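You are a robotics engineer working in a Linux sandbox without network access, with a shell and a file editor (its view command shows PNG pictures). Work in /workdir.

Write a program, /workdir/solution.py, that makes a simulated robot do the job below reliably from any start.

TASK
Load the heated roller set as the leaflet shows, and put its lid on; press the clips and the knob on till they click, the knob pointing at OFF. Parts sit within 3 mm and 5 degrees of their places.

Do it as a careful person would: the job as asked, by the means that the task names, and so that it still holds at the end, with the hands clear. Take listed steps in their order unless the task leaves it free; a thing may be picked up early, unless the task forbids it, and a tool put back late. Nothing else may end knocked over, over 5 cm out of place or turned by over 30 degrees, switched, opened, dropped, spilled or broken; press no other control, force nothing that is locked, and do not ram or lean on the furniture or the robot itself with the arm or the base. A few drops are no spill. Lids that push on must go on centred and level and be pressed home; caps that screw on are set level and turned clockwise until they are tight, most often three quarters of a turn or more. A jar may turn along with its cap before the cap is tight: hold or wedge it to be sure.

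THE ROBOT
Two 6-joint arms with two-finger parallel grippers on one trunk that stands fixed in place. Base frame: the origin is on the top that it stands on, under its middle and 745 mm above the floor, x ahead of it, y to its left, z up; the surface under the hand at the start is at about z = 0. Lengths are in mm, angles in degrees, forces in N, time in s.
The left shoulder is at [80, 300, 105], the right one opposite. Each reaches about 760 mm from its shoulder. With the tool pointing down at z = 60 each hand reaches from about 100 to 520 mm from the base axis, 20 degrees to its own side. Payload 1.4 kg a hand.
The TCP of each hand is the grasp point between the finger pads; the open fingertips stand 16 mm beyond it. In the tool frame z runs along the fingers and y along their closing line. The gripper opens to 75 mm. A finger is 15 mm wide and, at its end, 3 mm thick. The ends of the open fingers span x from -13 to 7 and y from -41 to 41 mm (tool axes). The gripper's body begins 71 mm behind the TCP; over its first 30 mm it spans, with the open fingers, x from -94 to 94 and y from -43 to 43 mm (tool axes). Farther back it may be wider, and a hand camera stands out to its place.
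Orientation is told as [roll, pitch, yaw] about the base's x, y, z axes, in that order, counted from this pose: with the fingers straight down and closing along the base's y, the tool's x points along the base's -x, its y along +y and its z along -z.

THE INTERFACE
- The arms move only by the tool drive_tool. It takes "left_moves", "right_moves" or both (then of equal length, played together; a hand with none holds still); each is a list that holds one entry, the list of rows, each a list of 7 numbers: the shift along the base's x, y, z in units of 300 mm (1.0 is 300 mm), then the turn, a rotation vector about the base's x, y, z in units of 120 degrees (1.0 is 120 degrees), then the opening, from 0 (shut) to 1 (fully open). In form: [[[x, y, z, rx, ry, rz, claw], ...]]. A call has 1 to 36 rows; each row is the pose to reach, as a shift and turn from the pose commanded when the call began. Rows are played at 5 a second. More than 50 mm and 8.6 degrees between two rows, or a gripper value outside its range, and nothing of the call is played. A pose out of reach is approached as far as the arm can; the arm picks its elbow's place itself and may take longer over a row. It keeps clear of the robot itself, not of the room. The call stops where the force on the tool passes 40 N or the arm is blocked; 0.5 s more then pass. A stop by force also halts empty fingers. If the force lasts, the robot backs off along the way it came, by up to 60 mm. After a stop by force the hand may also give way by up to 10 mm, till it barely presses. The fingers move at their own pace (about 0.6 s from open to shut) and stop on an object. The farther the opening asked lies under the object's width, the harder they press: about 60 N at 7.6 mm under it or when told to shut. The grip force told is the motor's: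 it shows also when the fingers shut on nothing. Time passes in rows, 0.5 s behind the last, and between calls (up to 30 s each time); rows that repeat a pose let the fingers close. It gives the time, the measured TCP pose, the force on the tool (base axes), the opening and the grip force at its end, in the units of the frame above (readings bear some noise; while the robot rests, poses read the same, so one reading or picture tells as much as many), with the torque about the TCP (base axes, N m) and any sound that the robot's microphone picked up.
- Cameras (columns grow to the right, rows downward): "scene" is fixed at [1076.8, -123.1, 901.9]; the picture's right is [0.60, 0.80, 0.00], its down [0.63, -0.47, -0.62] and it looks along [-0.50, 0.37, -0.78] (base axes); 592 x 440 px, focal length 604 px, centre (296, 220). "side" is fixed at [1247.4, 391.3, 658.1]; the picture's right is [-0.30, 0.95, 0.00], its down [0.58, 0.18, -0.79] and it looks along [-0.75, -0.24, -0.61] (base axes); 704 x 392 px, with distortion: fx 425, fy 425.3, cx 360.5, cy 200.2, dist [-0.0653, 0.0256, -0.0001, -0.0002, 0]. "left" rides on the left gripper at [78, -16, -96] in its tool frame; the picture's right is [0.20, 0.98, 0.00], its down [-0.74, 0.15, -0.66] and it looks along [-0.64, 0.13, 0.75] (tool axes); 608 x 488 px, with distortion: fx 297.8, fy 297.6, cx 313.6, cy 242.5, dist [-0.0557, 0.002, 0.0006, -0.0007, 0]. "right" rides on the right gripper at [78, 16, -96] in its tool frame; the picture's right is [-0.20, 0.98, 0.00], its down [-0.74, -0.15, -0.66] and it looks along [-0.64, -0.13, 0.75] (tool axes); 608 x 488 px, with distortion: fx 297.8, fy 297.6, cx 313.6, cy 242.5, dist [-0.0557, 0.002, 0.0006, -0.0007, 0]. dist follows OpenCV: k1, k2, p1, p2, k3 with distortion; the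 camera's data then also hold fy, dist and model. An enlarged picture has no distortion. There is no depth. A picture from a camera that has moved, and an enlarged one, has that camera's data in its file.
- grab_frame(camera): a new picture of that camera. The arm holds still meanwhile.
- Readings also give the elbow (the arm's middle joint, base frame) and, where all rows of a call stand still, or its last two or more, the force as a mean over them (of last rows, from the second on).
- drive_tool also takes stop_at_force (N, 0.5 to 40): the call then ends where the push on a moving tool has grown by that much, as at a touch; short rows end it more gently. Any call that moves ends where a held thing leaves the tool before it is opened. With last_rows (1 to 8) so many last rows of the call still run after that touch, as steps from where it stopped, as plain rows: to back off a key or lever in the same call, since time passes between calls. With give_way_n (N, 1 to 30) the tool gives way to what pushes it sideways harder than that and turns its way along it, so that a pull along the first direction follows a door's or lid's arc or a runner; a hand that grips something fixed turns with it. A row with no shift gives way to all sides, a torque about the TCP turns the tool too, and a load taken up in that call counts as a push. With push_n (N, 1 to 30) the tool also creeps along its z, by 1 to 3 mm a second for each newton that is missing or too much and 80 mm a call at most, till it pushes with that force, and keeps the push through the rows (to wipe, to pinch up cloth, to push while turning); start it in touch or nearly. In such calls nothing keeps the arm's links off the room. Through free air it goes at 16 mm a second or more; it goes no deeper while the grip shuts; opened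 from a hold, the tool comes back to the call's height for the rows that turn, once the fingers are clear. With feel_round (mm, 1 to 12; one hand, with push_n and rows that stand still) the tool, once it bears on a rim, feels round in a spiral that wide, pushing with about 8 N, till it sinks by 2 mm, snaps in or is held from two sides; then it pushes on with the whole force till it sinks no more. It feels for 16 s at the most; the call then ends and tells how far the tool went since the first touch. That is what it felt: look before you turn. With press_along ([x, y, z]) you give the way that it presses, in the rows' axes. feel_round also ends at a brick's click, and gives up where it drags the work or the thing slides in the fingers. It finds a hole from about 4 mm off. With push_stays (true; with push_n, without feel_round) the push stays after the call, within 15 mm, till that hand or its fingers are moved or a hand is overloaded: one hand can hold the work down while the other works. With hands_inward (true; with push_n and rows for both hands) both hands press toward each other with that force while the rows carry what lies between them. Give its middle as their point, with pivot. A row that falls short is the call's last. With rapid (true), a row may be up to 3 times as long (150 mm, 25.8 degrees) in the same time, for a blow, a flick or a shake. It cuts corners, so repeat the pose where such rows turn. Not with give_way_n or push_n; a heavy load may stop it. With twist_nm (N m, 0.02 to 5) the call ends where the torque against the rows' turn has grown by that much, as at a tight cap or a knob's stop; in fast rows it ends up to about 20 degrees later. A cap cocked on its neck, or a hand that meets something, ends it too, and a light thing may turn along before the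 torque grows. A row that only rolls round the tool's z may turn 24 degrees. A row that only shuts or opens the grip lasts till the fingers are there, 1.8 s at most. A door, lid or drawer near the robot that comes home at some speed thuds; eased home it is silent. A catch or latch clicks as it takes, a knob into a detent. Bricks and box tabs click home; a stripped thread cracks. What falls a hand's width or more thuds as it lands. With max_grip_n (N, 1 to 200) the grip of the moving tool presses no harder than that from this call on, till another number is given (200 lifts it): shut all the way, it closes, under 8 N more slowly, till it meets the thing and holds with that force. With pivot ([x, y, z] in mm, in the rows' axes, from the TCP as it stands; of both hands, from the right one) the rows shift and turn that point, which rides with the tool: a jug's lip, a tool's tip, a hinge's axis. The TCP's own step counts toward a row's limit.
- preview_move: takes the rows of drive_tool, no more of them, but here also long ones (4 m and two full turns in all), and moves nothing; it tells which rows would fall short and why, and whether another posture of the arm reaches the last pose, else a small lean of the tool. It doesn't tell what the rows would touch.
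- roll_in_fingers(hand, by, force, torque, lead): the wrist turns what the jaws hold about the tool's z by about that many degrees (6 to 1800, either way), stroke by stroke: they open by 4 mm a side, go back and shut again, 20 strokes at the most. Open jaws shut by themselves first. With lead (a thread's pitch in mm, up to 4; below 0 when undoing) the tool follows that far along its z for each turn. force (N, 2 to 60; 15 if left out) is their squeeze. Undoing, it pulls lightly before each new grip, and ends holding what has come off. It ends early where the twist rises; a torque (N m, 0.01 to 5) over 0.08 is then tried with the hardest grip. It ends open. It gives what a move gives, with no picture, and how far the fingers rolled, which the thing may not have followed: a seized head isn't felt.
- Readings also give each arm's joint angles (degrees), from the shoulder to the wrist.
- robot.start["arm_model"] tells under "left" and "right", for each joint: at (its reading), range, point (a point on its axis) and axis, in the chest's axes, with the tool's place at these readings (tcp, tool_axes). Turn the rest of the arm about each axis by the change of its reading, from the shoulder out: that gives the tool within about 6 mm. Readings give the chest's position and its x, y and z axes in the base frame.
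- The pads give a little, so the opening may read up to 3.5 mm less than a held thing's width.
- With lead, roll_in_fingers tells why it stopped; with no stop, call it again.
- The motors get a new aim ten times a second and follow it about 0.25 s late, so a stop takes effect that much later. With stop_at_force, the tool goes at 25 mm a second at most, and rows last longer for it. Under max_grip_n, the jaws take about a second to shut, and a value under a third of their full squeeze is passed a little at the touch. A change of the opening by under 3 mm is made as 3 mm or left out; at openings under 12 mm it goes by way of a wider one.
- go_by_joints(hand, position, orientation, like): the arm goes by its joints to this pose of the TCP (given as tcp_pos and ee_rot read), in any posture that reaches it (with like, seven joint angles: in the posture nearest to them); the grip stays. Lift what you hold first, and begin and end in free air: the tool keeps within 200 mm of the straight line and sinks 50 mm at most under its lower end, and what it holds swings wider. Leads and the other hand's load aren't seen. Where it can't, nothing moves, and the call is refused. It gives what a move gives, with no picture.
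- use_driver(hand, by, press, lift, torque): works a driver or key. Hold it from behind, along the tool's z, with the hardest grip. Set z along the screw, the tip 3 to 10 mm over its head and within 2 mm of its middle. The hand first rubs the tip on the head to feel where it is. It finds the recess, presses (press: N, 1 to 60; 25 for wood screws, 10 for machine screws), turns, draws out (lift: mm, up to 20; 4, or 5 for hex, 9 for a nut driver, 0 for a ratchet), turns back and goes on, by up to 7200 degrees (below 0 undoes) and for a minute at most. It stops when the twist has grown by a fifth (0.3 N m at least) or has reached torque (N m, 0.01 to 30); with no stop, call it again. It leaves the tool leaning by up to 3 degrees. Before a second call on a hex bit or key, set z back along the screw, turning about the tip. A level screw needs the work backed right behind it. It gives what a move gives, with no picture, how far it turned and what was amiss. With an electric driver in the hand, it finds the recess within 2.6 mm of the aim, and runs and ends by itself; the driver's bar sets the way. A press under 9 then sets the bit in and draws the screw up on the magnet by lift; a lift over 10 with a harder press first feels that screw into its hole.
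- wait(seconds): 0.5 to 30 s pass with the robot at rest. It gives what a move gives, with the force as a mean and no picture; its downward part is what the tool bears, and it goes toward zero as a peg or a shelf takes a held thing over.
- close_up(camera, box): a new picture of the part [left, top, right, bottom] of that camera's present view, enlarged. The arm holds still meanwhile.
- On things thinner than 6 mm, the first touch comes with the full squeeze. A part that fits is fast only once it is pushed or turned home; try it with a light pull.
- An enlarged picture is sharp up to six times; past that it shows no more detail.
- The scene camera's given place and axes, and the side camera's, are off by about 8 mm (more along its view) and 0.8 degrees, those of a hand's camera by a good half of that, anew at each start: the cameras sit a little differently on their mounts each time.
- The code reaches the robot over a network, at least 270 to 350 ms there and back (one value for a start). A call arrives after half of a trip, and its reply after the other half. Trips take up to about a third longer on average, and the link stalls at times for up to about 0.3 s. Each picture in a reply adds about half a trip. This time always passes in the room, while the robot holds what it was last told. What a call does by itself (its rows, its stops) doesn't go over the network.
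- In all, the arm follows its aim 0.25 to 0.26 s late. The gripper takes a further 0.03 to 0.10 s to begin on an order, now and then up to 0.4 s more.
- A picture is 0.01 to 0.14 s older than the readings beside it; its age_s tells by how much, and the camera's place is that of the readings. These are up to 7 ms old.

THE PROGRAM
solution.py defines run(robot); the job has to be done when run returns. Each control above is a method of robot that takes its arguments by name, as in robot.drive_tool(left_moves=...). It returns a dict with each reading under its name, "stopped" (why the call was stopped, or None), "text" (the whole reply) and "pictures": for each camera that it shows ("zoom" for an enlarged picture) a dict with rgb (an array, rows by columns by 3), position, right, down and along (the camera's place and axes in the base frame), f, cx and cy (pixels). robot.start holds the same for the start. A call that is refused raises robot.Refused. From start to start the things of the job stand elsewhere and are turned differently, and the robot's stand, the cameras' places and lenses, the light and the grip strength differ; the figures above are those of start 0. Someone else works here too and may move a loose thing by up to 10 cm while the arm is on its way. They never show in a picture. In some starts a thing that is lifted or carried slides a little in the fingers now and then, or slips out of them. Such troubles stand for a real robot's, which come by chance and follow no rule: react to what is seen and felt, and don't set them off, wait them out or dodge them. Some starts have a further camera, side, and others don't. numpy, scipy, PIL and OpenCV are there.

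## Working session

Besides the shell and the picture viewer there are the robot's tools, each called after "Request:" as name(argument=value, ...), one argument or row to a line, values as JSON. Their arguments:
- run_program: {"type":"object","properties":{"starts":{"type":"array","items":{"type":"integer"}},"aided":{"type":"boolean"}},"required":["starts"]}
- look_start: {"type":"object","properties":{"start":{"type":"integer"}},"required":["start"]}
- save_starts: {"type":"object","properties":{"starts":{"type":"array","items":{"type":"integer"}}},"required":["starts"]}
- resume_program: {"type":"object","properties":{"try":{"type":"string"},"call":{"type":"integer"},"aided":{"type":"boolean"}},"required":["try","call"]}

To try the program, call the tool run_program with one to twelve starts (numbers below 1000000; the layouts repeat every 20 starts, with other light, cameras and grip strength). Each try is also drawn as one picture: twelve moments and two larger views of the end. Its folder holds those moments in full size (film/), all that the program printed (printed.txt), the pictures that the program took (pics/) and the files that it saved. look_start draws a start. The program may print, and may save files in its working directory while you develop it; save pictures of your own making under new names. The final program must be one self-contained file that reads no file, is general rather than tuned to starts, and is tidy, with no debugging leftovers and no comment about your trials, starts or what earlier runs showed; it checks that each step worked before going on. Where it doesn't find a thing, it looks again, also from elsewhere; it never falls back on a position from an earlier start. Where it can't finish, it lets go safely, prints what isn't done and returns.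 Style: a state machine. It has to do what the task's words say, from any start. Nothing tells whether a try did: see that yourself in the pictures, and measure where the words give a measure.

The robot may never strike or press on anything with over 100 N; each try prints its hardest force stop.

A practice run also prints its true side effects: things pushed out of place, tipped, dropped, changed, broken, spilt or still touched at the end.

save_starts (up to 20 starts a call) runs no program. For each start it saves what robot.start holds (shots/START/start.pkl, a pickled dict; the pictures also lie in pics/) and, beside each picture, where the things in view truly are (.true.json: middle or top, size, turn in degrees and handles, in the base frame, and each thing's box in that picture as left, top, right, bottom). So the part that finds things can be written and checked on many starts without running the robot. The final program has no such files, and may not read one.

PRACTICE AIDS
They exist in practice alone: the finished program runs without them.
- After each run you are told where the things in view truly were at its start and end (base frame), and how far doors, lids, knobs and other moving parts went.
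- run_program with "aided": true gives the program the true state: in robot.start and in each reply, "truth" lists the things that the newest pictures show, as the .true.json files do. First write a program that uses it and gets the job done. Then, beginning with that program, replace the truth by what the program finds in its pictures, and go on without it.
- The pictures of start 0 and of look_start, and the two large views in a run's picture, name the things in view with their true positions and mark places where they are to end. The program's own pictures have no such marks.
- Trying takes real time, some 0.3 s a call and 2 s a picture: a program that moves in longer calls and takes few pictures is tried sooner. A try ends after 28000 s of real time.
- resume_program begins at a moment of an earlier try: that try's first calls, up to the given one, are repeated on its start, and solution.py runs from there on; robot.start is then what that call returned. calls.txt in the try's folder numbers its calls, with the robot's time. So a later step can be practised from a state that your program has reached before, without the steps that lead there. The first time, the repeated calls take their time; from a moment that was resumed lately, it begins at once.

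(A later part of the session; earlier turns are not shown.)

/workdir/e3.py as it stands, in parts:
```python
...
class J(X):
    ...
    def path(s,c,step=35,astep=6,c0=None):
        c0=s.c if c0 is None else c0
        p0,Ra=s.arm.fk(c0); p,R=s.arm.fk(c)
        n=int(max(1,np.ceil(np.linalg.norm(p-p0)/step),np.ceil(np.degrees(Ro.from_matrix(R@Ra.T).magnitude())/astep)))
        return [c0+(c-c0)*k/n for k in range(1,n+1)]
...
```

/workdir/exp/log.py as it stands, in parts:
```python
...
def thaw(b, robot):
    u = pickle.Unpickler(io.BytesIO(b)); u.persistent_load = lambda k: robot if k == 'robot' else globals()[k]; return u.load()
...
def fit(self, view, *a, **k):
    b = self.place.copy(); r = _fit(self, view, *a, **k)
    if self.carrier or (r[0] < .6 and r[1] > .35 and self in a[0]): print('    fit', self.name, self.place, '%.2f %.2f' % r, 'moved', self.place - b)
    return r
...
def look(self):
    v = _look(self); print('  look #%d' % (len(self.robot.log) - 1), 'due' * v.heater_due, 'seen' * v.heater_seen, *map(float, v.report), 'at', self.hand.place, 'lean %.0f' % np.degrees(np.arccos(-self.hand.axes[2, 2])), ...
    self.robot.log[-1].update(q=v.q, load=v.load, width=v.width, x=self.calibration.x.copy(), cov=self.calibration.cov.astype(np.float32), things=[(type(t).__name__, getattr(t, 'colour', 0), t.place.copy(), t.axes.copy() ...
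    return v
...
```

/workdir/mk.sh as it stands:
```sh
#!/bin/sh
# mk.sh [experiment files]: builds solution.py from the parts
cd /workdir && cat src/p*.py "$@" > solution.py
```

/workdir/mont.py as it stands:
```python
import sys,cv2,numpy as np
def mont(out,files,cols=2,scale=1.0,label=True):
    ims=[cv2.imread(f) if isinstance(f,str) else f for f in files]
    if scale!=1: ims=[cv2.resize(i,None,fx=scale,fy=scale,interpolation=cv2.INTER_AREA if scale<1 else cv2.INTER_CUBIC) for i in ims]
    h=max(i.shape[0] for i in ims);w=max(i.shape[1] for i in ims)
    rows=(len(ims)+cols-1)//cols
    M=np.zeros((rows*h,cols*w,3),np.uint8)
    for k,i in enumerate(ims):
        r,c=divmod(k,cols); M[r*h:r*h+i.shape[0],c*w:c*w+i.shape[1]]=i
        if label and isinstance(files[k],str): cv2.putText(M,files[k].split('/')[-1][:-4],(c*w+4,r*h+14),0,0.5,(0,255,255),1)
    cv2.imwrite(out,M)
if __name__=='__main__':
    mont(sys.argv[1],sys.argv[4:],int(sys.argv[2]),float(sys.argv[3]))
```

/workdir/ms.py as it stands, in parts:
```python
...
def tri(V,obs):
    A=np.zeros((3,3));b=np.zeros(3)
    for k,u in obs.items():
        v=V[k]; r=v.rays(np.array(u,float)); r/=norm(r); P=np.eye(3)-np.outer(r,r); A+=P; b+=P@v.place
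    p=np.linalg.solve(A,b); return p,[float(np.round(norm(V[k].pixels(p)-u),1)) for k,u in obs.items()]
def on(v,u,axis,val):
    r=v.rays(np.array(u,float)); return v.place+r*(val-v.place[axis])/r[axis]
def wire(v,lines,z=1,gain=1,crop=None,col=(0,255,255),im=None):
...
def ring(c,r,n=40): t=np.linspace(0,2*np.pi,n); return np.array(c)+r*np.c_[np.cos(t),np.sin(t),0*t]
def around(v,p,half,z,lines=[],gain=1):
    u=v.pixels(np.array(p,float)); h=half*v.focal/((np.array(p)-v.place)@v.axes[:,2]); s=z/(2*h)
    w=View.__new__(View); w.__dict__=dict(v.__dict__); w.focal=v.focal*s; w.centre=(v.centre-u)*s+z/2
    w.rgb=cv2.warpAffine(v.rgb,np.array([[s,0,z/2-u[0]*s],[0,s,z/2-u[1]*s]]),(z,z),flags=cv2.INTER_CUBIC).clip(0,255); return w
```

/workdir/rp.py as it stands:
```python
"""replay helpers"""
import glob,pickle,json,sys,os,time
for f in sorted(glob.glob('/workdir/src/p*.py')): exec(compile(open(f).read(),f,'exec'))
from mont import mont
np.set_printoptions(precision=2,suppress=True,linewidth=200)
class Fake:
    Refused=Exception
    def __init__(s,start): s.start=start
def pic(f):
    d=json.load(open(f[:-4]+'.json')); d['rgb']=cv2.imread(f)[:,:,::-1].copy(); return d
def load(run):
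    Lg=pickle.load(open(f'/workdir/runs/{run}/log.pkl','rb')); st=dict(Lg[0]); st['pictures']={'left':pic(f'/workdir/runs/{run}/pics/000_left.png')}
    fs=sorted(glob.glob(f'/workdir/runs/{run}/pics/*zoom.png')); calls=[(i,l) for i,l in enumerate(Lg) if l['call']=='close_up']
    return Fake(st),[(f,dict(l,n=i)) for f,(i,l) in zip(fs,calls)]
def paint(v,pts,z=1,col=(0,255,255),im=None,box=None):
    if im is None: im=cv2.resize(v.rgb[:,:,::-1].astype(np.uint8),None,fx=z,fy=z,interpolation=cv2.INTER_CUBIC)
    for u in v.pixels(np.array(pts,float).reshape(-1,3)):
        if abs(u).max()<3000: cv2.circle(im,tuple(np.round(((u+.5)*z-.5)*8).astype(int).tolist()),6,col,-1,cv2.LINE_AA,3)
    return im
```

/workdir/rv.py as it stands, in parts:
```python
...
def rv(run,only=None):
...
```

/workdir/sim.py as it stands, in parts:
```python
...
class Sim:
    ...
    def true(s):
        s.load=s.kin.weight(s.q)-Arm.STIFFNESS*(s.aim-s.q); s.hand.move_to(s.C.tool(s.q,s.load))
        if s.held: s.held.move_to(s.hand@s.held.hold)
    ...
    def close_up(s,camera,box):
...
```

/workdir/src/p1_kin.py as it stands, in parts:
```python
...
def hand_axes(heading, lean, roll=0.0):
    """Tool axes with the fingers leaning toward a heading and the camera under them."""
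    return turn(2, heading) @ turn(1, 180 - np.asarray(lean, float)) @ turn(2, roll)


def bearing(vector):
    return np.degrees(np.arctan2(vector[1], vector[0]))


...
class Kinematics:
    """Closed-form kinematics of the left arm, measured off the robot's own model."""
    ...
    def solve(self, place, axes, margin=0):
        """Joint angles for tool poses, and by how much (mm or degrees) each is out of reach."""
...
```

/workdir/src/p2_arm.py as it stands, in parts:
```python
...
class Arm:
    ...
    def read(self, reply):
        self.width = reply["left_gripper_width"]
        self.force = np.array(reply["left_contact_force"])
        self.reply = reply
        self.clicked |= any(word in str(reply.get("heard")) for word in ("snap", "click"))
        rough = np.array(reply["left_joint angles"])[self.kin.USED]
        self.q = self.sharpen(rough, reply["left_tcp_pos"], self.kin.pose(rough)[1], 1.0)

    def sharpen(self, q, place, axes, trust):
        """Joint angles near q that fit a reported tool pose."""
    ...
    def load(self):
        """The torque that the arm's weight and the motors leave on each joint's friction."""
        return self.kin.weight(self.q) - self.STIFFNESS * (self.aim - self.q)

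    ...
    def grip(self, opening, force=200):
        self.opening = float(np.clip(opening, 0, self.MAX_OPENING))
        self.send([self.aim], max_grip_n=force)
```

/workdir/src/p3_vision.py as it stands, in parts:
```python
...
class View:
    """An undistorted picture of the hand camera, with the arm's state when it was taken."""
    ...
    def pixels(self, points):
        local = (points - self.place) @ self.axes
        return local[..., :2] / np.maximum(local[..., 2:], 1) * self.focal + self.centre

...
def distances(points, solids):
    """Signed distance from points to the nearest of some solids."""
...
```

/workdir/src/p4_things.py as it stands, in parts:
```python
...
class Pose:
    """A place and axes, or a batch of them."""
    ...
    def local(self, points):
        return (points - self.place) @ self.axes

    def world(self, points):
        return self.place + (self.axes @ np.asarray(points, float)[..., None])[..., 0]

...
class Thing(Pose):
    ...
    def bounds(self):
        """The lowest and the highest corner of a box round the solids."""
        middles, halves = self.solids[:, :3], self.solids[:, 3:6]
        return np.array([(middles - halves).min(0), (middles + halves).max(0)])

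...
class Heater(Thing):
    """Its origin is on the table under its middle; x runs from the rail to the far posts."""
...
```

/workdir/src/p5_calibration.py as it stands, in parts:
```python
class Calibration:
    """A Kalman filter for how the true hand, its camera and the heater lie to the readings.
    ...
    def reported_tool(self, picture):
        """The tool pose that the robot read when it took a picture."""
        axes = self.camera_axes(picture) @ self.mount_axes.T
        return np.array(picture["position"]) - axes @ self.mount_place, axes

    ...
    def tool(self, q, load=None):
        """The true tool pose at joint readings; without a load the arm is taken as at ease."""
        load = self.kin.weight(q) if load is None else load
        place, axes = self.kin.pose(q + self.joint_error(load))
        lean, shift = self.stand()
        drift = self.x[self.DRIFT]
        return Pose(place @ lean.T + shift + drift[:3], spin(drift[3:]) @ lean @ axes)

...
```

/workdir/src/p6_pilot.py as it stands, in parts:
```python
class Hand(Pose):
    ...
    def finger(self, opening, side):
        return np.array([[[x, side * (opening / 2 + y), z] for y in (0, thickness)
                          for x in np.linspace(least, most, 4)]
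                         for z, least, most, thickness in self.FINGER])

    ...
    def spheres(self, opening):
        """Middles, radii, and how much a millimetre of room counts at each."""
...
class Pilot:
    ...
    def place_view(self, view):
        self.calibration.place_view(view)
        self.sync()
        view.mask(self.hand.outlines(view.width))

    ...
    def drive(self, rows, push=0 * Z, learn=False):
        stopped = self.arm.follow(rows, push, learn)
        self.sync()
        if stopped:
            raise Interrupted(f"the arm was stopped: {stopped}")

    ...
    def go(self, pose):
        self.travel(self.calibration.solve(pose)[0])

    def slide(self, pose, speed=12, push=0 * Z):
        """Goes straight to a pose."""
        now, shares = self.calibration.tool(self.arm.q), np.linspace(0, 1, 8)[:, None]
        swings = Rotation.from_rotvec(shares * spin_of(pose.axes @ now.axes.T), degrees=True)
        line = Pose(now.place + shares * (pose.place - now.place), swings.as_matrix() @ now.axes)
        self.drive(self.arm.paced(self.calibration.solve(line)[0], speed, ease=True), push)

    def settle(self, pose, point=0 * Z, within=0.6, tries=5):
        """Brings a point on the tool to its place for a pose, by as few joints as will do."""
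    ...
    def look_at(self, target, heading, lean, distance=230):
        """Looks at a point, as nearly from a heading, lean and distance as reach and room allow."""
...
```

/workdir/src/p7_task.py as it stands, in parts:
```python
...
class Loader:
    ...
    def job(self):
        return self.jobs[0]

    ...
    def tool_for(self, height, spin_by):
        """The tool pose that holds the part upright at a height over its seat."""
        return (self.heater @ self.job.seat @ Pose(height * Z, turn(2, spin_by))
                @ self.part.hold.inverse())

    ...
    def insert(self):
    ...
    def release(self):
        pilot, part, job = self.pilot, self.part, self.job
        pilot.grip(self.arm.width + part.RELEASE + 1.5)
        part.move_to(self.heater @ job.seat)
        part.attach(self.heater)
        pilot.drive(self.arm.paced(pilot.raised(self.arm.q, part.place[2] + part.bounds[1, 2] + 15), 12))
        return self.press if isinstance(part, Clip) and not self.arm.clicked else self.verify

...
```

```bash
cd /workdir && head -40 runs/019_start19/printed.txt | cut -c1-150
```

```text
  look #412  seen 54.0 0.78 2.9 at [423.5  99.1 110.8] lean 13 heading -0
slot 1 0 0 0 gripped 23.4 59.6 [-1.1  0.  -0.7] [([432.0, 172.0, 70.0], 180.0, 0), ([432.0, 138.0, 69.0], 179.0, 0)]
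  pushed 3 [ 1.9 -1.1  4.2] [-1.1 -0.4 -0.5] [([432.0, 172.0, 70.0], 180.0, 0)]
  pushed 6 [-1.7  1.6  4. ] [-0.6 -0.8 -0.4] [([432.0, 172.0, 70.0], 180.0, 0)]
  pushed 9 [0.7 0.3 7.5] [-0.9 -0.4 -0.2] [([432.0, 172.0, 70.0], 180.0, 0)]
  pushed 12 [ 0.9 -0.9 10.2] [-1.2 -0.4 -0. ] [([432.0, 172.0, 70.0], 180.0, 0)]
  pushed 15 [ 1.7 -0.9 12.2] [-1.1 -0.5  0.1] [([432.0, 172.0, 70.0], 180.0, 0)]
  pushed 18 [-2.4  1.4 14. ] [-0.6 -0.7  0.4] [([432.0, 172.0, 70.0], 180.0, 0)]
  pushed 22 [-0.9 -0.1 19.2] [-1.1 -0.3  0.6] [([432.0, 172.0, 70.0], 180.0, 0)]
  pushed 26 [-2.   0.1 21.8] [ 0.5 -1.2  1.4] [([432.0, 172.0, 70.0], 180.0, 0)]
SOUND 424 snap
  pushed 30 [-0.4  2.1 24.4] [ 1.4 -0.1  3.2] [([432.0, 172.0, 70.0], 180.0, 0)]
  look #429 due seen 70.0 0.84 1.1 at [426.2 170.  113. ] lean 14 heading -0
slot 3 0 0 0 gripped 23.4 60.4 [-1.9  0.4 -1. ] [([432.0, 171.0, 70.0], -179.0, 2), ([432.0, 138.0, 69.0], 179.0, 0)]
  pushed 3 [ 0.1 -0.1  2.7] [-1.6 -0.  -0.8] [([432.0, 171.0, 70.0], -179.0, 2)]
  pushed 6 [-0.4  0.9  5.3] [-2.   0.5 -0.2] [([432.0, 171.0, 70.0], -179.0, 2)]
  pushed 9 [0.5 0.8 6.6] [-1.2  0.3 -0.3] [([432.0, 171.0, 70.0], -179.0, 2)]
SOUND 436 snap
  pushed 12 [-2.7  2.2  7.2] [-1.1  0.7  1. ] [([432.0, 172.0, 69.0], -179.0, 1)]
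  pulled 4 [-0.9  1.1 -3.8] [-0.9  0.6  0.1] [([432.0, 172.0, 69.0], -179.0, 0)]
  pulled 8 [ 1.  -1.3 -5.9] [-1.4  1.9 -0. ] [([432.0, 172.0, 69.0], -179.0, 0)]
  pulled 12 [ -1.5   0.9 -10.8] [-1.2  1.3 -0.1] [([432.0, 172.0, 69.0], -179.0, 0)]
  pulled 16 [ -2.    0.4 -12.9] [-1.5  2.  -0.3] [([432.0, 172.0, 69.0], -179.0, 0)]
  pulled 20 [ -1.3   0.2 -15. ] [-2.   1.6 -1.3] [([432.0, 172.0, 70.0], -179.0, 0)]
  pulled 25 [  1.3  -0.3 -16.9] [-3.9  1.2 -5.7] [([433.0, 171.0, 75.0], -179.0, 1)]
  look #449  seen 69.0 0.86 2.2 at [426.  167.5 112. ] lean 13 heading -1
slot 3 3 0 0 gripped 23.0 60.3 [-1.7  1.3 -0.9] [([432.0, 171.0, 69.0], -179.0, 0), ([432.0, 137.0, 69.0], 179.0, 0)]
  pushed 3 [-0.2 -0.5  1.8] [-1.7  1.4 -0.6] [([432.0, 171.0, 69.0], -179.0, 0)]
  pushed 6 [ 0.3 -1.3  5.2] [-1.6  1.1 -0.7] [([432.0, 171.0, 69.0], -179.0, 0)]
  pushed 9 [ 2.2 -1.2 10.2] [-1.5  0.4 -0.3] [([432.0, 171.0, 69.0], -179.0, 0)]
  pushed 12 [ 0.  -0.2 10.6] [-1.5  0.7 -0.1] [([432.0, 171.0, 69.0], -179.0, 0)]
  pushed 15 [-0.7 -0.4 12.2] [-1.6  1.2 -0.1] [([432.0, 171.0, 69.0], -179.0, 0)]
  pushed 18 [-0.2  0.  15.1] [-1.7  1.3 -0.1] [([432.0, 171.0, 69.0], -179.0, 0)]
  pushed 22 [ 0.4 -0.2 18.9] [-1.6  0.6  0.1] [([432.0, 171.0, 69.0], -179.0, 0)]
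  pushed 26 [-1.2  0.6 22.8] [-1.3  1.5  0.4] [([432.0, 171.0, 69.0], -179.0, 0)]
  pushed 30 [-0.9  0.2 24.9] [0.6 1.1 3. ] [([432.0, 171.0, 69.0], -179.0, 0)]
  pushed 34 [ 0.3  0.6 27.4] [0.7 1.5 4.9] [([432.0, 171.0, 69.0], -179.0, 0)]
  pushed 38 [-0.8  1.7 31.4] [1.2 0.7 4.8] [([432.0, 171.0, 69.0], -179.0, 0)]
  pulled 4 [-2.3  0.7 -6.4] [-1.5  0.5 -1.1] [([432.0, 171.0, 69.0], -179.0, 0)]
SOUND 468 pop
```

```bash
cd /workdir && cat > exp/e9.py <<'E'

RESUME = ('016_start19', 443, 'insert')
def script(L, state):
    pilot, R, part = L.pilot, L.pilot.robot, L.part
    seat = L.heater @ L.job.seat
    R.close_up(camera='left', box=[250, 110, 390, 230])
    pose = L.tool_for(8, L.spin); pilot.slide(pose, speed=6)
    q = pilot.calibration.solve(pose)[0]; L.arm.clicked = False
    for force in (2, 4, 6, 9, 12, 15, 18, 22, 26, 30, 34, 38, 42):
        pilot.drive([q], -force * Z)
        print('  pushed', force, L.arm.force, seat.local(part.place), bearing(seat.axes.T @ part.axes[:, 0]))
        if force == 6: R.close_up(camera='left', box=[250, 110, 390, 230])
        if L.arm.clicked: break
        q = pilot.calibration.solve(L.tool_for(max(0, seat.local(part.place)[2] - 1), L.spin))[0]
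    pilot.drive([L.arm.q]); R.close_up(camera='left', box=[250, 110, 390, 230])
    L.release()
    for h, l in ((-70, 10), (0, 0), (0, 30)):
        view = pilot.look_at(part.world(part.bounds.mean(0)), h, l, 170)
        print(part.fit(view, L.things, np.array([1.5, 1.5, 4, 1.5, 1.5, 10])), seat.local(part.place), bearing(seat.axes.T @ part.axes[:, 0]))
        u = (view.pixels(part.place + 12 * Z) - view.centre) * 297.8 / view.focal + [313, 242]
        R.close_up(camera='left', box=[int(u[0] - 60), int(u[1] - 50), int(u[0] + 60), int(u[1] + 50)])
E
./mk.sh exp/log.py exp/e9.py
```

```text
(no output)
```

Request:
resume_program(
  try="016_start19",
  call=443,
)

```text
start 19: the program ran to its end; ended at 881 s after 15 calls; force stops 0; side effects: hr knob is still touched; picture: runs/020_start19/film.png
truly, at the start (base frame, mm): roller heater middle [550.0, 142.0, 53.0], turned 180.0 degrees; large roller middle [345.0, 282.0, 40.0], turned -180.0 degrees; large roller middle [279.0, 216.0, 40.0], turned 180.0 degrees; large roller middle [213.0, 150.0, 40.0], turned 180.0 degrees; roller lid middle [825.0, 182.0, 57.0], turned -90.0 degrees; large roller middle [345.0, 84.0, 40.0], turned 180.0 degrees; medium roller middle [279.0, 282.0, 40.0], turned -180.0 degrees; medium roller middle [213.0, 216.0, 40.0], turned 180.0 degrees; medium roller middle [345.0, 150.0, 40.0], turned 180.0 degrees; medium roller middle [279.0, 84.0, 40.0], turned 180.0 degrees; small roller middle [213.0, 282.0, 40.0], turned -180.0 degrees; small roller middle [345.0, 216.0, 40.0], turned 180.0 degrees; small roller middle [279.0, 150.0, 40.0], turned 180.0 degrees; small roller middle [213.0, 84.0, 40.0], turned 180.0 degrees; roller clip middle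 [670.0, 287.0, 27.0], turned -175.0 degrees; roller clip middle [610.0, 287.0, 27.0], turned 172.0 degrees
truly, at the end (base frame, mm): roller heater middle [550.0, 142.0, 53.0], turned -180.0 degrees; large roller middle [562.0, 89.0, 82.0], turned -168.0 degrees; large roller middle [614.0, 90.0, 82.0], turned 152.0 degrees; large roller middle [666.0, 90.0, 82.0], turned 164.0 degrees; roller lid middle [825.0, 182.0, 57.0], turned -90.0 degrees; large roller middle [510.0, 90.0, 82.0], turned -177.0 degrees; medium roller middle [666.0, 142.0, 82.0], turned 151.0 degrees; medium roller middle [615.0, 142.0, 82.0], turned 157.0 degrees; medium roller middle [562.0, 142.0, 82.0], turned -170.0 degrees; medium roller middle [510.0, 142.0, 82.0], turned -152.0 degrees; small roller middle [510.0, 194.0, 82.0], turned 140.0 degrees; small roller middle [562.0, 194.0, 82.0], turned -173.0 degrees; small roller middle [614.0, 194.0, 82.0], turned -159.0 degrees; small roller middle [666.0, 194.0, 82.0], turned -142.0 degrees; roller clip middle [432.0, 172.0, 69.0], turned 179.0 degrees; roller clip middle [432.0, 138.0, 69.0], turned 179.0 degrees
  pushed 2 [-1.8  1.1  1.1] [1.  0.8 9. ] -0.024199053341219013
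  pushed 4 [-0.4  0.3  2.9] [1.  0.9 8.9] 0.08909478011586668
  pushed 6 [-0.7 -0.4  4.4] [1.1 0.9 8.7] 0.09217752770711701
  pushed 9 [-0.3  0.1  8.2] [0.9 0.1 8.5] -0.06300143325894066
  pushed 12 [-1.3  0.4  9.7] [0.8 0.3 8.2] -0.05493307590304905
  pushed 15 [-1.1  0.7 13.3] [1.2 0.6 8.2] -0.15305201649349087
  pushed 18 [-2.2  1.  14.2] [ 0.8 -0.9  8.2] -0.21689163747748824
  pushed 22 [ 2.  -0.5 21.3] [0.6 0.8 7.1] 0.30235581652377086
  pushed 26 [-0.9  0.9 22.9] [-0.4  0.3  6.7] 0.1565362311391663
  pushed 30 [-2.4  0.2 25.8] [-1.1  0.8  2.7] 0.17751021437338504
  pushed 34 [-0.3 -0.4 30.7] [-0.8 -0.4  2.8] 0.005575162181968027
STOPPED 458 stopped in row 4 (left hand): the arm was blocked; the commanded pose is now the measured one
Traceback (most recent call last):
  File "solution.py", line 1490, in run
    script(loader, state)
    ~~~~~~^^^^^^^^^^^^^^^
  File "solution.py", line 1504, in script
    pilot.drive([q], -force * Z)
    ~~~~~~~~~~~^^^^^^^^^^^^^^^^^
  File "solution.py", line 1042, in drive
    raise Interrupted(f"the arm was stopped: {stopped}")
<run_path>.Interrupted: the arm was stopped: stopped in row 4 (left hand): the arm was blocked; the commanded pose is now the measured one
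```

```bash
cd /workdir && python3 mont.py v/a.png 2 1 $(ls runs/020_start19/pics/*zoom.png | tail -2)
```

```text
(no output)
```

View /workdir/v/a.png

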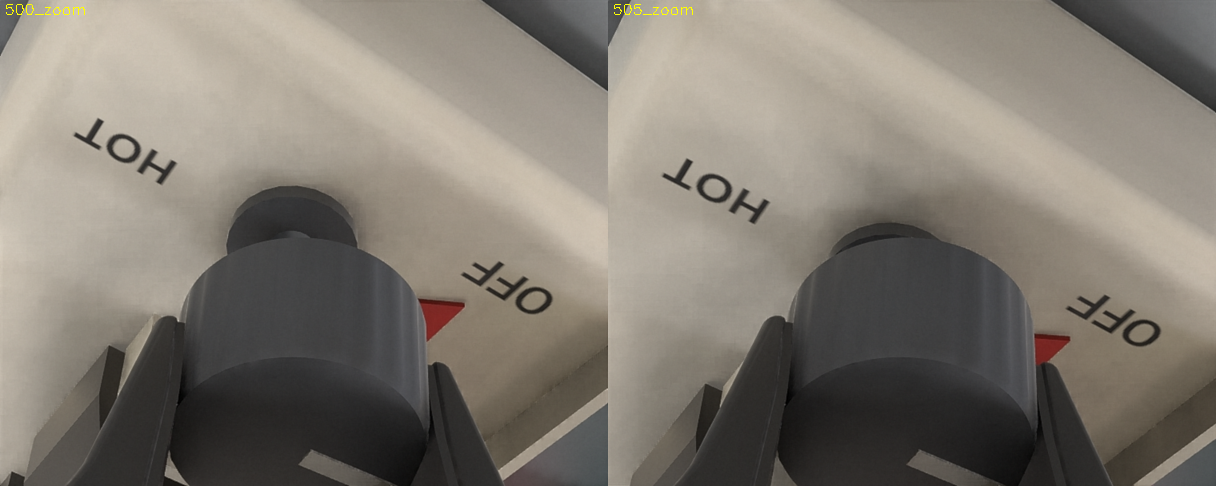

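```bash
cd /workdir && cat > exp/e9.py <<'E'

RESUME = ('016_start19', 428, 'choose')
def zoom(L, view, p, r):
    u = (view.pixels(p) - view.centre) * 297.8 / view.focal + [313, 242]
    L.pilot.robot.close_up(camera='left', box=[int(u[0] - r), int(u[1] - r * .8), int(u[0] + r), int(u[1] + r * .8)])
def script(L, state):
    pilot, R = L.pilot, L.pilot.robot
    p = L.heater.world(Heater.SPINDLE + 6 * Z); L.arm.opening = 75
    for h, l in ((-70, 25), (0, 30), (-30, -10), (-100, 35)):
        view = pilot.look_at(p, h, l, 130); zoom(L, view, p, 50)
E
./mk.sh exp/log.py exp/e9.py
```

```text
(no output)
```

Request:
resume_program(
  try="016_start19",
  call=428,
)

```text
start 19: the program ran to its end; ended at 848 s after 12 calls; force stops 0; side effects: none; picture: runs/021_start19/film.png
truly, at the start (base frame, mm): roller heater middle [550.0, 142.0, 53.0], turned 180.0 degrees; large roller middle [345.0, 282.0, 40.0], turned -180.0 degrees; large roller middle [279.0, 216.0, 40.0], turned 180.0 degrees; large roller middle [213.0, 150.0, 40.0], turned 180.0 degrees; roller lid middle [825.0, 182.0, 57.0], turned -90.0 degrees; large roller middle [345.0, 84.0, 40.0], turned 180.0 degrees; medium roller middle [279.0, 282.0, 40.0], turned -180.0 degrees; medium roller middle [213.0, 216.0, 40.0], turned 180.0 degrees; medium roller middle [345.0, 150.0, 40.0], turned 180.0 degrees; medium roller middle [279.0, 84.0, 40.0], turned 180.0 degrees; small roller middle [213.0, 282.0, 40.0], turned -180.0 degrees; small roller middle [345.0, 216.0, 40.0], turned 180.0 degrees; small roller middle [279.0, 150.0, 40.0], turned 180.0 degrees; small roller middle [213.0, 84.0, 40.0], turned 180.0 degrees; roller clip middle [670.0, 287.0, 27.0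], turned -175.0 degrees; roller clip middle [610.0, 287.0, 27.0], turned 172.0 degrees
truly, at the end (base frame, mm): roller heater middle [550.0, 142.0, 53.0], turned 180.0 degrees; large roller middle [562.0, 89.0, 82.0], turned -168.0 degrees; large roller middle [614.0, 90.0, 82.0], turned 152.0 degrees; large roller middle [666.0, 90.0, 82.0], turned 164.0 degrees; roller lid middle [825.0, 182.0, 57.0], turned -90.0 degrees; large roller middle [510.0, 90.0, 82.0], turned -177.0 degrees; medium roller middle [666.0, 142.0, 82.0], turned 151.0 degrees; medium roller middle [615.0, 142.0, 82.0], turned 157.0 degrees; medium roller middle [562.0, 142.0, 82.0], turned -170.0 degrees; medium roller middle [510.0, 142.0, 82.0], turned -152.0 degrees; small roller middle [510.0, 194.0, 82.0], turned 140.0 degrees; small roller middle [562.0, 194.0, 82.0], turned -173.0 degrees; small roller middle [614.0, 194.0, 82.0], turned -159.0 degrees; small roller middle [666.0, 194.0, 82.0], turned -142.0 degrees; roller clip middle [432.0, 172.0, 69.0], turned 179.0 degrees; roller clip middle [432.0, 138.0, 69.0], turned 179.0 degrees
  look #430 due seen 107.0 0.88 8.3 at [419.8 217.3 117.3] lean 25 heading -71
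  look #433  seen 51.0 0.84 7.7 at [445.  209.8  94. ] lean 30 heading -0
  look #436 due seen 82.0 0.82 1.0 at [436.9 200.1 116. ] lean 6 heading -29
  look #439 due seen 104.0 0.75 4.2 at [431.  196.2  95.9] lean 35 heading -85
```

```bash
cd /workdir && python3 mont.py v/a.png 2 1 $(ls runs/021_start19/pics/*zoom.png | tail -8 | sed -n '2p;4p;6p;8p')
```

```text
(no output)
```

View /workdir/v/a.png

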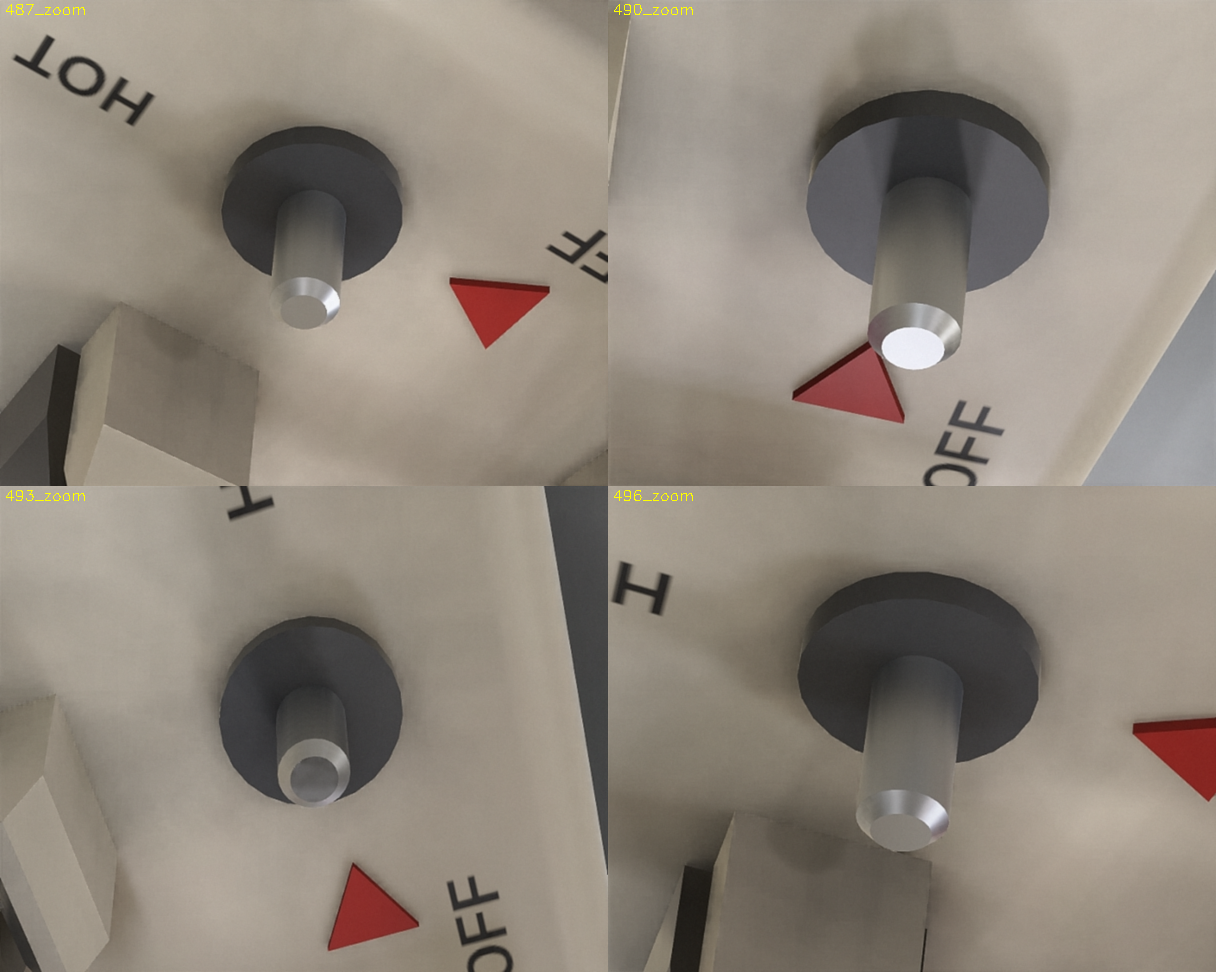

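```bash
cd /workdir && sed -n 1,40p ms.py; cat > /tmp/t.py <<'E'
import sys; sys.path.insert(0,'/workdir')
from rv import *
exec(open('/workdir/exp/log.py').read())
S=pickle.load(open('/workdir/runs/016_start19/states.pkl','rb'))
L=thaw(S[445,'recover'],None); H=L.heater
sp=L.hand.spheres(25.6); P=L.hand.world(sp[:,:3])
for t in L.things:
    if t is L.part: continue
    d=t.distances(P)-sp[:,3]
    if d.min()<12: print(getattr(t,'name','heater'),d.min(),H.local(P[d.argmin()]),sp[d.argmin()])
print(H.local(L.part.place),L.part.axes,L.part.hold.place,H.local(L.hand.world([[0,12.8,16],[0,-12.8,16]])))
E
python3 /tmp/t.py
```

```text
from rp import *
def loadV(run):
    out={}
    for d in pickle.load(open(f'/tmp/V_{run}.pkl','rb')):
        v=View.__new__(View); v.__dict__=d; out[int(v.f[-12:-9])]=v
    return out
def tri(V,obs):
    A=np.zeros((3,3));b=np.zeros(3)
    for k,u in obs.items():
        v=V[k]; r=v.rays(np.array(u,float)); r/=norm(r); P=np.eye(3)-np.outer(r,r); A+=P; b+=P@v.place
    p=np.linalg.solve(A,b); return p,[float(np.round(norm(V[k].pixels(p)-u),1)) for k,u in obs.items()]
def on(v,u,axis,val):
    r=v.rays(np.array(u,float)); return v.place+r*(val-v.place[axis])/r[axis]
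def wire(v,lines,z=1,gain=1,crop=None,col=(0,255,255),im=None):
    if im is None: im=cv2.resize(np.clip(255*(v.rgb[:,:,::-1]/255)**(1/gain),0,255).astype(np.uint8),None,fx=z,fy=z,interpolation=cv2.INTER_CUBIC)
    for l in lines:
        l=np.array(l,float)
        if ((l-v.place)@v.axes[:,2]).min()<5: continue
        u=(v.pixels(l)+.5)*z-.5
        if abs(u).max()<5000: cv2.polylines(im,[np.round(u*8).astype(np.int32)],False,col,1,cv2.LINE_AA,3)
    if crop is not None: im=im[int(crop[1]*z):int(crop[3]*z),int(crop[0]*z):int(crop[2]*z)]
    return im
def prism(profile,axis,lo,hi):
    P=np.array(profile,float); a=np.insert(P,axis,lo,1); b=np.insert(P,axis,hi,1)
    return [np.vstack([a,a[:1]]),np.vstack([b,b[:1]])]+[[p,q] for p,q in zip(a,b)]
def ring(c,r,n=40): t=np.linspace(0,2*np.pi,n); return np.array(c)+r*np.c_[np.cos(t),np.sin(t),0*t]
def around(v,p,half,z,lines=[],gain=1):
    u=v.pixels(np.array(p,float)); h=half*v.focal/((np.array(p)-v.place)@v.axes[:,2]); s=z/(2*h)
    w=View.__new__(View); w.__dict__=dict(v.__dict__); w.focal=v.focal*s; w.centre=(v.centre-u)*s+z/2
    w.rgb=cv2.warpAffine(v.rgb,np.array([[s,0,z/2-u[0]*s],[0,s,z/2-u[1]*s]]),(z,z),flags=cv2.INTER_CUBIC).clip(0,255); return w
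heater 9.37153744331934 [-129.4   69.8   66.7] [  1.7 -12.8  16.    0.    4. ]
clip 9.430168234631571 [-129.8   49.7   91.5] [-22.  -20.5  -4.    0.    4. ]
[-117.3   72.5   60.4] [[ 1.  0. -0.]
 [-0.  1.  0.]
 [ 0. -0.  1.]] [ 1.2 -0.6 22.6] [[-105.    77.6   67.1]
 [-128.8   68.3   67.1]]
```

```bash
cd /workdir && cat > /tmp/t.py <<'E'
import sys; sys.path.insert(0,'/workdir')
from rv import *
run='021_start19'
Lg=pickle.load(open(f'/workdir/runs/{run}/log.pkl','rb')); st=pickle.load(open('/workdir/shots/19/start.pkl','rb'))
fs=sorted(glob.glob(f'/workdir/runs/{run}/pics/*zoom.png'))[-8:]; calls=[l for l in Lg if l['call']=='close_up']; kin=Kinematics(st)
V={}
for k in range(4):
    l=calls[2*k]; p=pic(fs[2*k+1]); v=View(p,l['q'],l['load'],l['width']); H=Heater(); C=Calibration(kin,st,H); C.x=l['x'].copy(); C.place_view(v)
    print(np.array(p['along'])-pic(fs[2*k])['along'])
    v.place=H.local(v.place); v.axes=H.axes.T@v.axes; V[k]=v
print(tri(V,{0:(303,312),1:(912-608,348),2:(314,779-486),3:(901-608,832-486)}))
print(tri(V,{0:(311,214),1:(928-608,204),2:(311,716-486),3:(918-608,684-486)}))
print(tri(V,{0:(450,279),1:(872-608,341),2:(353,863-486),3:(1133-608,724-486)}))
print([on(V[0],u,2,51.5) for u in ((450,285),(549,294),(486,348))])
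E
python3 /tmp/t.py; ls v | head -50
```

```text
[0. 0. 0.]
[ 0. -0.  0.]
[0. 0. 0.]
[ 0.  0. -0.]
(array([-118.15,   71.89,   63.87]), [3.7, 4.0, 1.2, 1.5])
(array([-118.23,   71.94,   52.57]), [2.6, 0.7, 0.8, 3.2])
(array([-102.75,   72.  ,   51.17]), [3.2, 4.4, 0.8, 1.1])
[array([-102.79,   71.92,   51.5 ]), array([-94.84,  76.43,  51.5 ]), array([-94.91,  67.65,  51.5 ])]
a.png
b.png
m1.png
m2.png
sc0.png
sc1.png
sc2.png
sc3.png
sc4.png
```

```bash
cd /workdir && cat > exp/e9.py <<'E'

RESUME = ('016_start19', 445, 'recover')
def zoom(L, view, p, r):
    u = (view.pixels(p) - view.centre) * 297.8 / view.focal + [313, 242]
    L.pilot.robot.close_up(camera='left', box=[int(u[0] - r), int(u[1] - r * .8), int(u[0] + r), int(u[1] + r * .8)])
def script(L, state):
    pilot, R, part = L.pilot, L.pilot.robot, L.part
    seat = L.heater @ L.job.seat
    R.close_up(camera='left', box=[250, 110, 390, 230])
    pilot.grip(34)
    R.close_up(camera='left', box=[250, 110, 390, 230])
    L.release()
    view = pilot.look_at(part.world(part.bounds.mean(0)), -70, 25, 130)
    print(part.fit(view, L.things, np.array([1.5, 1.5, 6, 1.5, 1.5, 10]), reach=9), seat.local(part.place), bearing(seat.axes.T @ part.axes[:, 0]))
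    zoom(L, view, part.place + 10 * Z, 60)
    axes = L.heater.axes @ hand_axes(-30, 11); tip = 16 * Z
    pose = Pose(part.world([0, 0, 18]) - axes @ tip, axes)
    L.arm.opening = 6; pilot.go(pose + 20 * Z); pilot.look(); pilot.settle(pose + 14 * Z, tip, within=0.8); pilot.slide(pose, speed=6)
    q = pilot.calibration.solve(pose)[0]; L.arm.clicked = False
    for force in (3, 6, 9, 12, 15, 18, 22, 26, 30, 34):
        pilot.drive([q], -force * Z)
        print('  pushed', force, L.arm.force, pose.local(L.hand.place))
        if L.arm.clicked: break
    pilot.drive([L.arm.q]); pilot.slide(pose + 25 * Z)
    view = pilot.look_at(part.world(part.bounds.mean(0)), -70, 25, 130)
    print(part.fit(view, L.things, np.array([1.5, 1.5, 6, 1.5, 1.5, 10]), reach=9), seat.local(part.place), bearing(seat.axes.T @ part.axes[:, 0]))
    zoom(L, view, part.place + 10 * Z, 60)
E
./mk.sh exp/log.py exp/e9.py
```

```text
(no output)
```

Request:
resume_program(
  try="016_start19",
  call=445,
)

```text
start 19: the program ran to its end; ended at 909 s after 29 calls; force stops 0; side effects: none; picture: runs/022_start19/film.png
truly, at the start (base frame, mm): roller heater middle [550.0, 142.0, 53.0], turned 180.0 degrees; large roller middle [345.0, 282.0, 40.0], turned -180.0 degrees; large roller middle [279.0, 216.0, 40.0], turned 180.0 degrees; large roller middle [213.0, 150.0, 40.0], turned 180.0 degrees; roller lid middle [825.0, 182.0, 57.0], turned -90.0 degrees; large roller middle [345.0, 84.0, 40.0], turned 180.0 degrees; medium roller middle [279.0, 282.0, 40.0], turned -180.0 degrees; medium roller middle [213.0, 216.0, 40.0], turned 180.0 degrees; medium roller middle [345.0, 150.0, 40.0], turned 180.0 degrees; medium roller middle [279.0, 84.0, 40.0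], turned 180.0 degrees; small roller middle [213.0, 282.0, 40.0], turned -180.0 degrees; small roller middle [345.0, 216.0, 40.0], turned 180.0 degrees; small roller middle [279.0, 150.0, 40.0], turned 180.0 degrees; small roller middle [213.0, 84.0, 40.0], turned 180.0 degrees; roller clip middle [670.0, 287.0, 27.0], turned -175.0 degrees; roller clip middle [610.0, 287.0, 27.0], turned 172.0 degrees
truly, at the end (base frame, mm): roller heater middle [550.0, 142.0, 53.0], turned 180.0 degrees; large roller middle [562.0, 89.0, 82.0], turned -168.0 degrees; large roller middle [614.0, 90.0, 82.0], turned 152.0 degrees; large roller middle [666.0, 90.0, 82.0], turned 164.0 degrees; roller lid middle [825.0, 182.0, 57.0], turned -90.0 degrees; large roller middle [510.0, 90.0, 82.0], turned -177.0 degrees; medium roller middle [666.0, 142.0, 82.0], turned 151.0 degrees; medium roller middle [615.0, 142.0, 82.0], turned 157.0 degrees; medium roller middle [562.0, 142.0, 82.0], turned -170.0 degrees; medium roller middle [510.0, 142.0, 82.0], turned -152.0 degrees; small roller middle [510.0, 194.0, 82.0], turned 140.0 degrees; small roller middle [562.0, 194.0, 82.0], turned -173.0 degrees; small roller middle [614.0, 194.0, 82.0], turned -159.0 degrees; small roller middle [666.0, 194.0, 82.0], turned -142.0 degrees; roller clip middle [432.0, 172.0, 69.0], turned 179.0 degrees; roller clip middle [432.0, 138.0, 69.0], turned 179.0 degrees
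[448 861s] release
  look #452 due seen 74.0 0.84 2.2 at [431.  191.2  96.5] lean 25 heading -84
    fit knob [426.9 209.6  51.4] 0.00 0.65 moved [0. 0. 0.]
(0, 0.6481481481481481) [-0.2 -0.4  0. ] 0.07524310543495065
  look #455  seen 24.0 0.83 3.4 at [419.4 212.4 102.5] lean 10 heading -32
  pushed 3 [-3.4  0.6 -1.5] [ 4.2 -0.4  2.8]
  pushed 6 [-1.4  1.8  1.9] [ 3.3 -2.1  3.2]
  pushed 9 [ 0.8 -0.4  4.3] [ 4.7 -0.6  6.4]
  pushed 12 [-0.9  0.7  5.8] [ 4.9 -1.1  6.6]
  pushed 15 [ 2.2 -0.7 10.1] [ 5.  -0.9  6.8]
  pushed 18 [-1.  -0.1 11.4] [ 4.6 -1.6  7.1]
  pushed 22 [ 1.5 -1.  15.8] [ 4.7 -1.3  7.3]
  pushed 26 [-3.8  1.2 18.7] [ 4.7 -1.5  7.6]
  pushed 30 [-1.9 -0.7 22.8] [ 5.2 -1.2  7.7]
  pushed 34 [-0.5  0.2 25.8] [ 6.8 -2.7 11.2]
  look #473 due seen 89.0 0.85 1.2 at [421.9 215.7 124.4] lean 25 heading -69
    fit knob [427.2 209.6  51.4] 0.00 0.87 moved [0. 0. 0.]
(0, 0.8703703703703703) [ 0.1 -0.4  0. ] 0.0783060522303694
```

```bash
cd /workdir && python3 mont.py v/a.png 2 0.8 $(ls runs/022_start19/pics/*zoom.png | tail -7 | sed -n '1p;2p;4p;7p')
```

```text
(no output)
```

View /workdir/v/a.png

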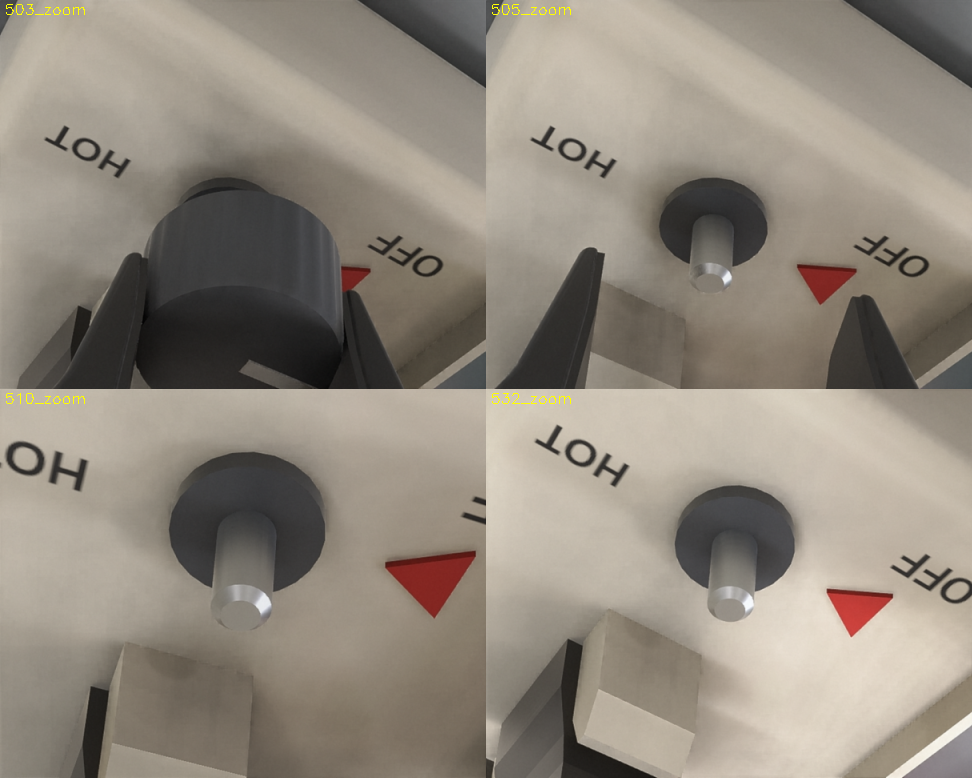

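```bash
cd /workdir && cat > /tmp/t.py <<'E'
import sys; sys.path.insert(0,'/workdir')
from rv import *
exec(open('/workdir/exp/log.py').read())
S=pickle.load(open('/workdir/runs/016_start19/states.pkl','rb'))
L=thaw(S[445,'recover'],None); H=L.heater
ims=[]
for f in ('503','505'):
    p=pic(f'/workdir/runs/022_start19/pics/{f}_zoom.png'); C=L.pilot.calibration
    q=L.arm.sharpen(L.arm.q,*C.reported_tool(p),0.05); v=View(p,q,L.arm.load(),25.6); C.place_view(v); k=L.part
    lines=[k.world(ring([0,0,z],13.2)) for z in (0,18)]+[H.world(ring([-118,72,z],r)) for z,r in ((51,8),(53,8),(64,2),(63,3))]+[k.world([[1.3,0,18],[13,0,18]])]
    lines+=[v.tool.world(L.hand.finger(25.6 if f=='503' else 34,s)[:,j]) for s in (-1,1) for j in (3,7)]
    ims.append(wire(v,lines,1,1.4))
V=rv('016_start19',[430,432,438,440])
for k,v in V.items():
    t=[t for t in v.things if isinstance(t,Knob)][0]; w=around(v,t.place+9*Z,30,304); ims.append(wire(w,[t.world(ring([0,0,z],13.2)) for z in (0,18)]+[t.world([[1.3,0,18],[13,0,18]])],1,1.5))
cv2.imwrite('/workdir/v/a.png',np.vstack([np.hstack(ims[:2]),np.hstack(ims[2:])]))
E
python3 /tmp/t.py; ls runs/022_start19/film
```

```text
00_854s.png
01_854s.png
02_854s.png
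03_900s.png
04_900s.png
05_900s.png
06_900s.png
07_900s.png
08_900s.png
09_909s.png
10_909s.png
11_909s.png
```

View /workdir/v/a.png

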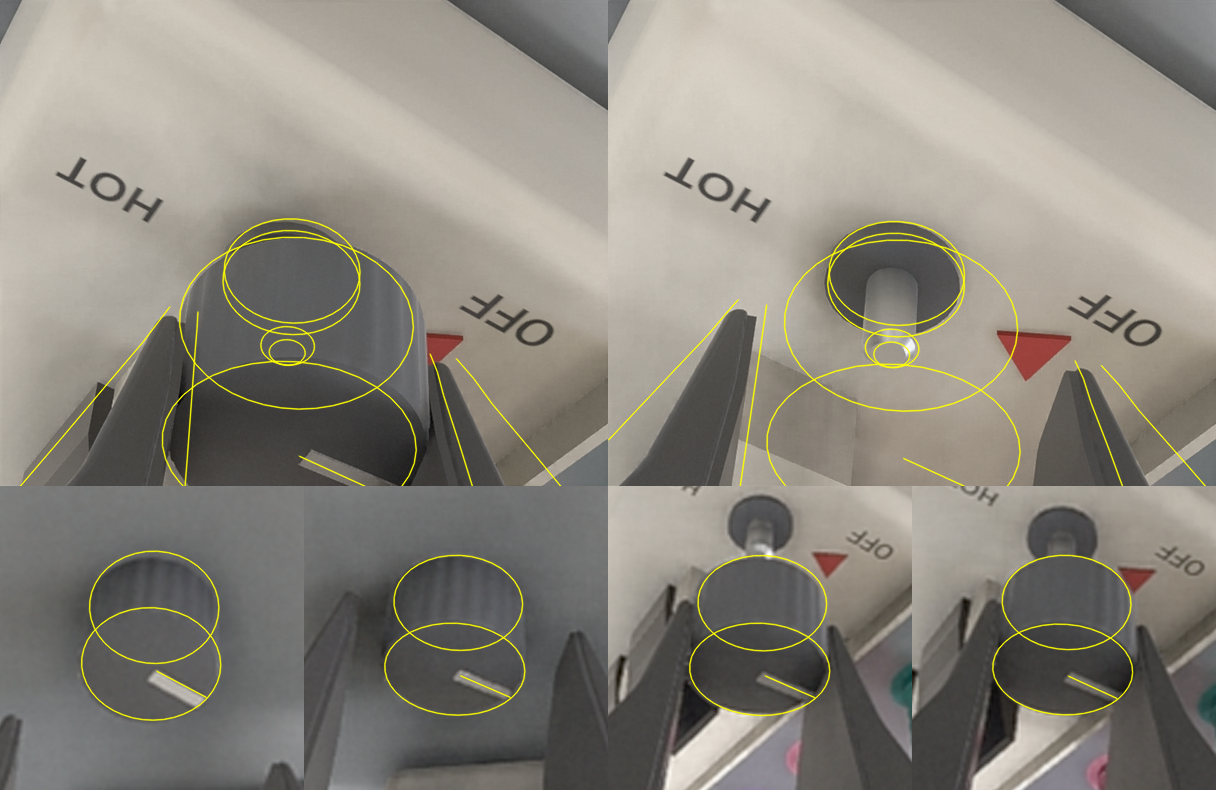

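```bash
cd /workdir && grep -l knob shots/*/pics/*.true.json start0/pics/*.true.json 2>/dev/null | head -3; python3 - <<'E'
import json,glob
for f in glob.glob('/workdir/shots/*/pics/*.true.json'):
    for t in json.load(open(f))['things']:
        if 'knob' in t['name']: print(f,t)
E
ls runs/014_start19/pics | grep zoom.png | tr '\n' ' '; python3 mont.py v/a.png 2 1 runs/022_start19/film/11_909s.png runs/022_start19/film/03_900s.png
```

```text
003_zoom.png 006_zoom.png 007_zoom.png 009_zoom.png 010_zoom.png 013_zoom.png 014_zoom.png 017_zoom.png 018_zoom.png 020_zoom.png 021_zoom.png 024_zoom.png 025_zoom.png 028_zoom.png 029_zoom.png 031_zoom.png 032_zoom.png 035_zoom.png 036_zoom.png 039_zoom.png 040_zoom.png 042_zoom.png 045_zoom.png 048_zoom.png 049_zoom.png 051_zoom.png 
```

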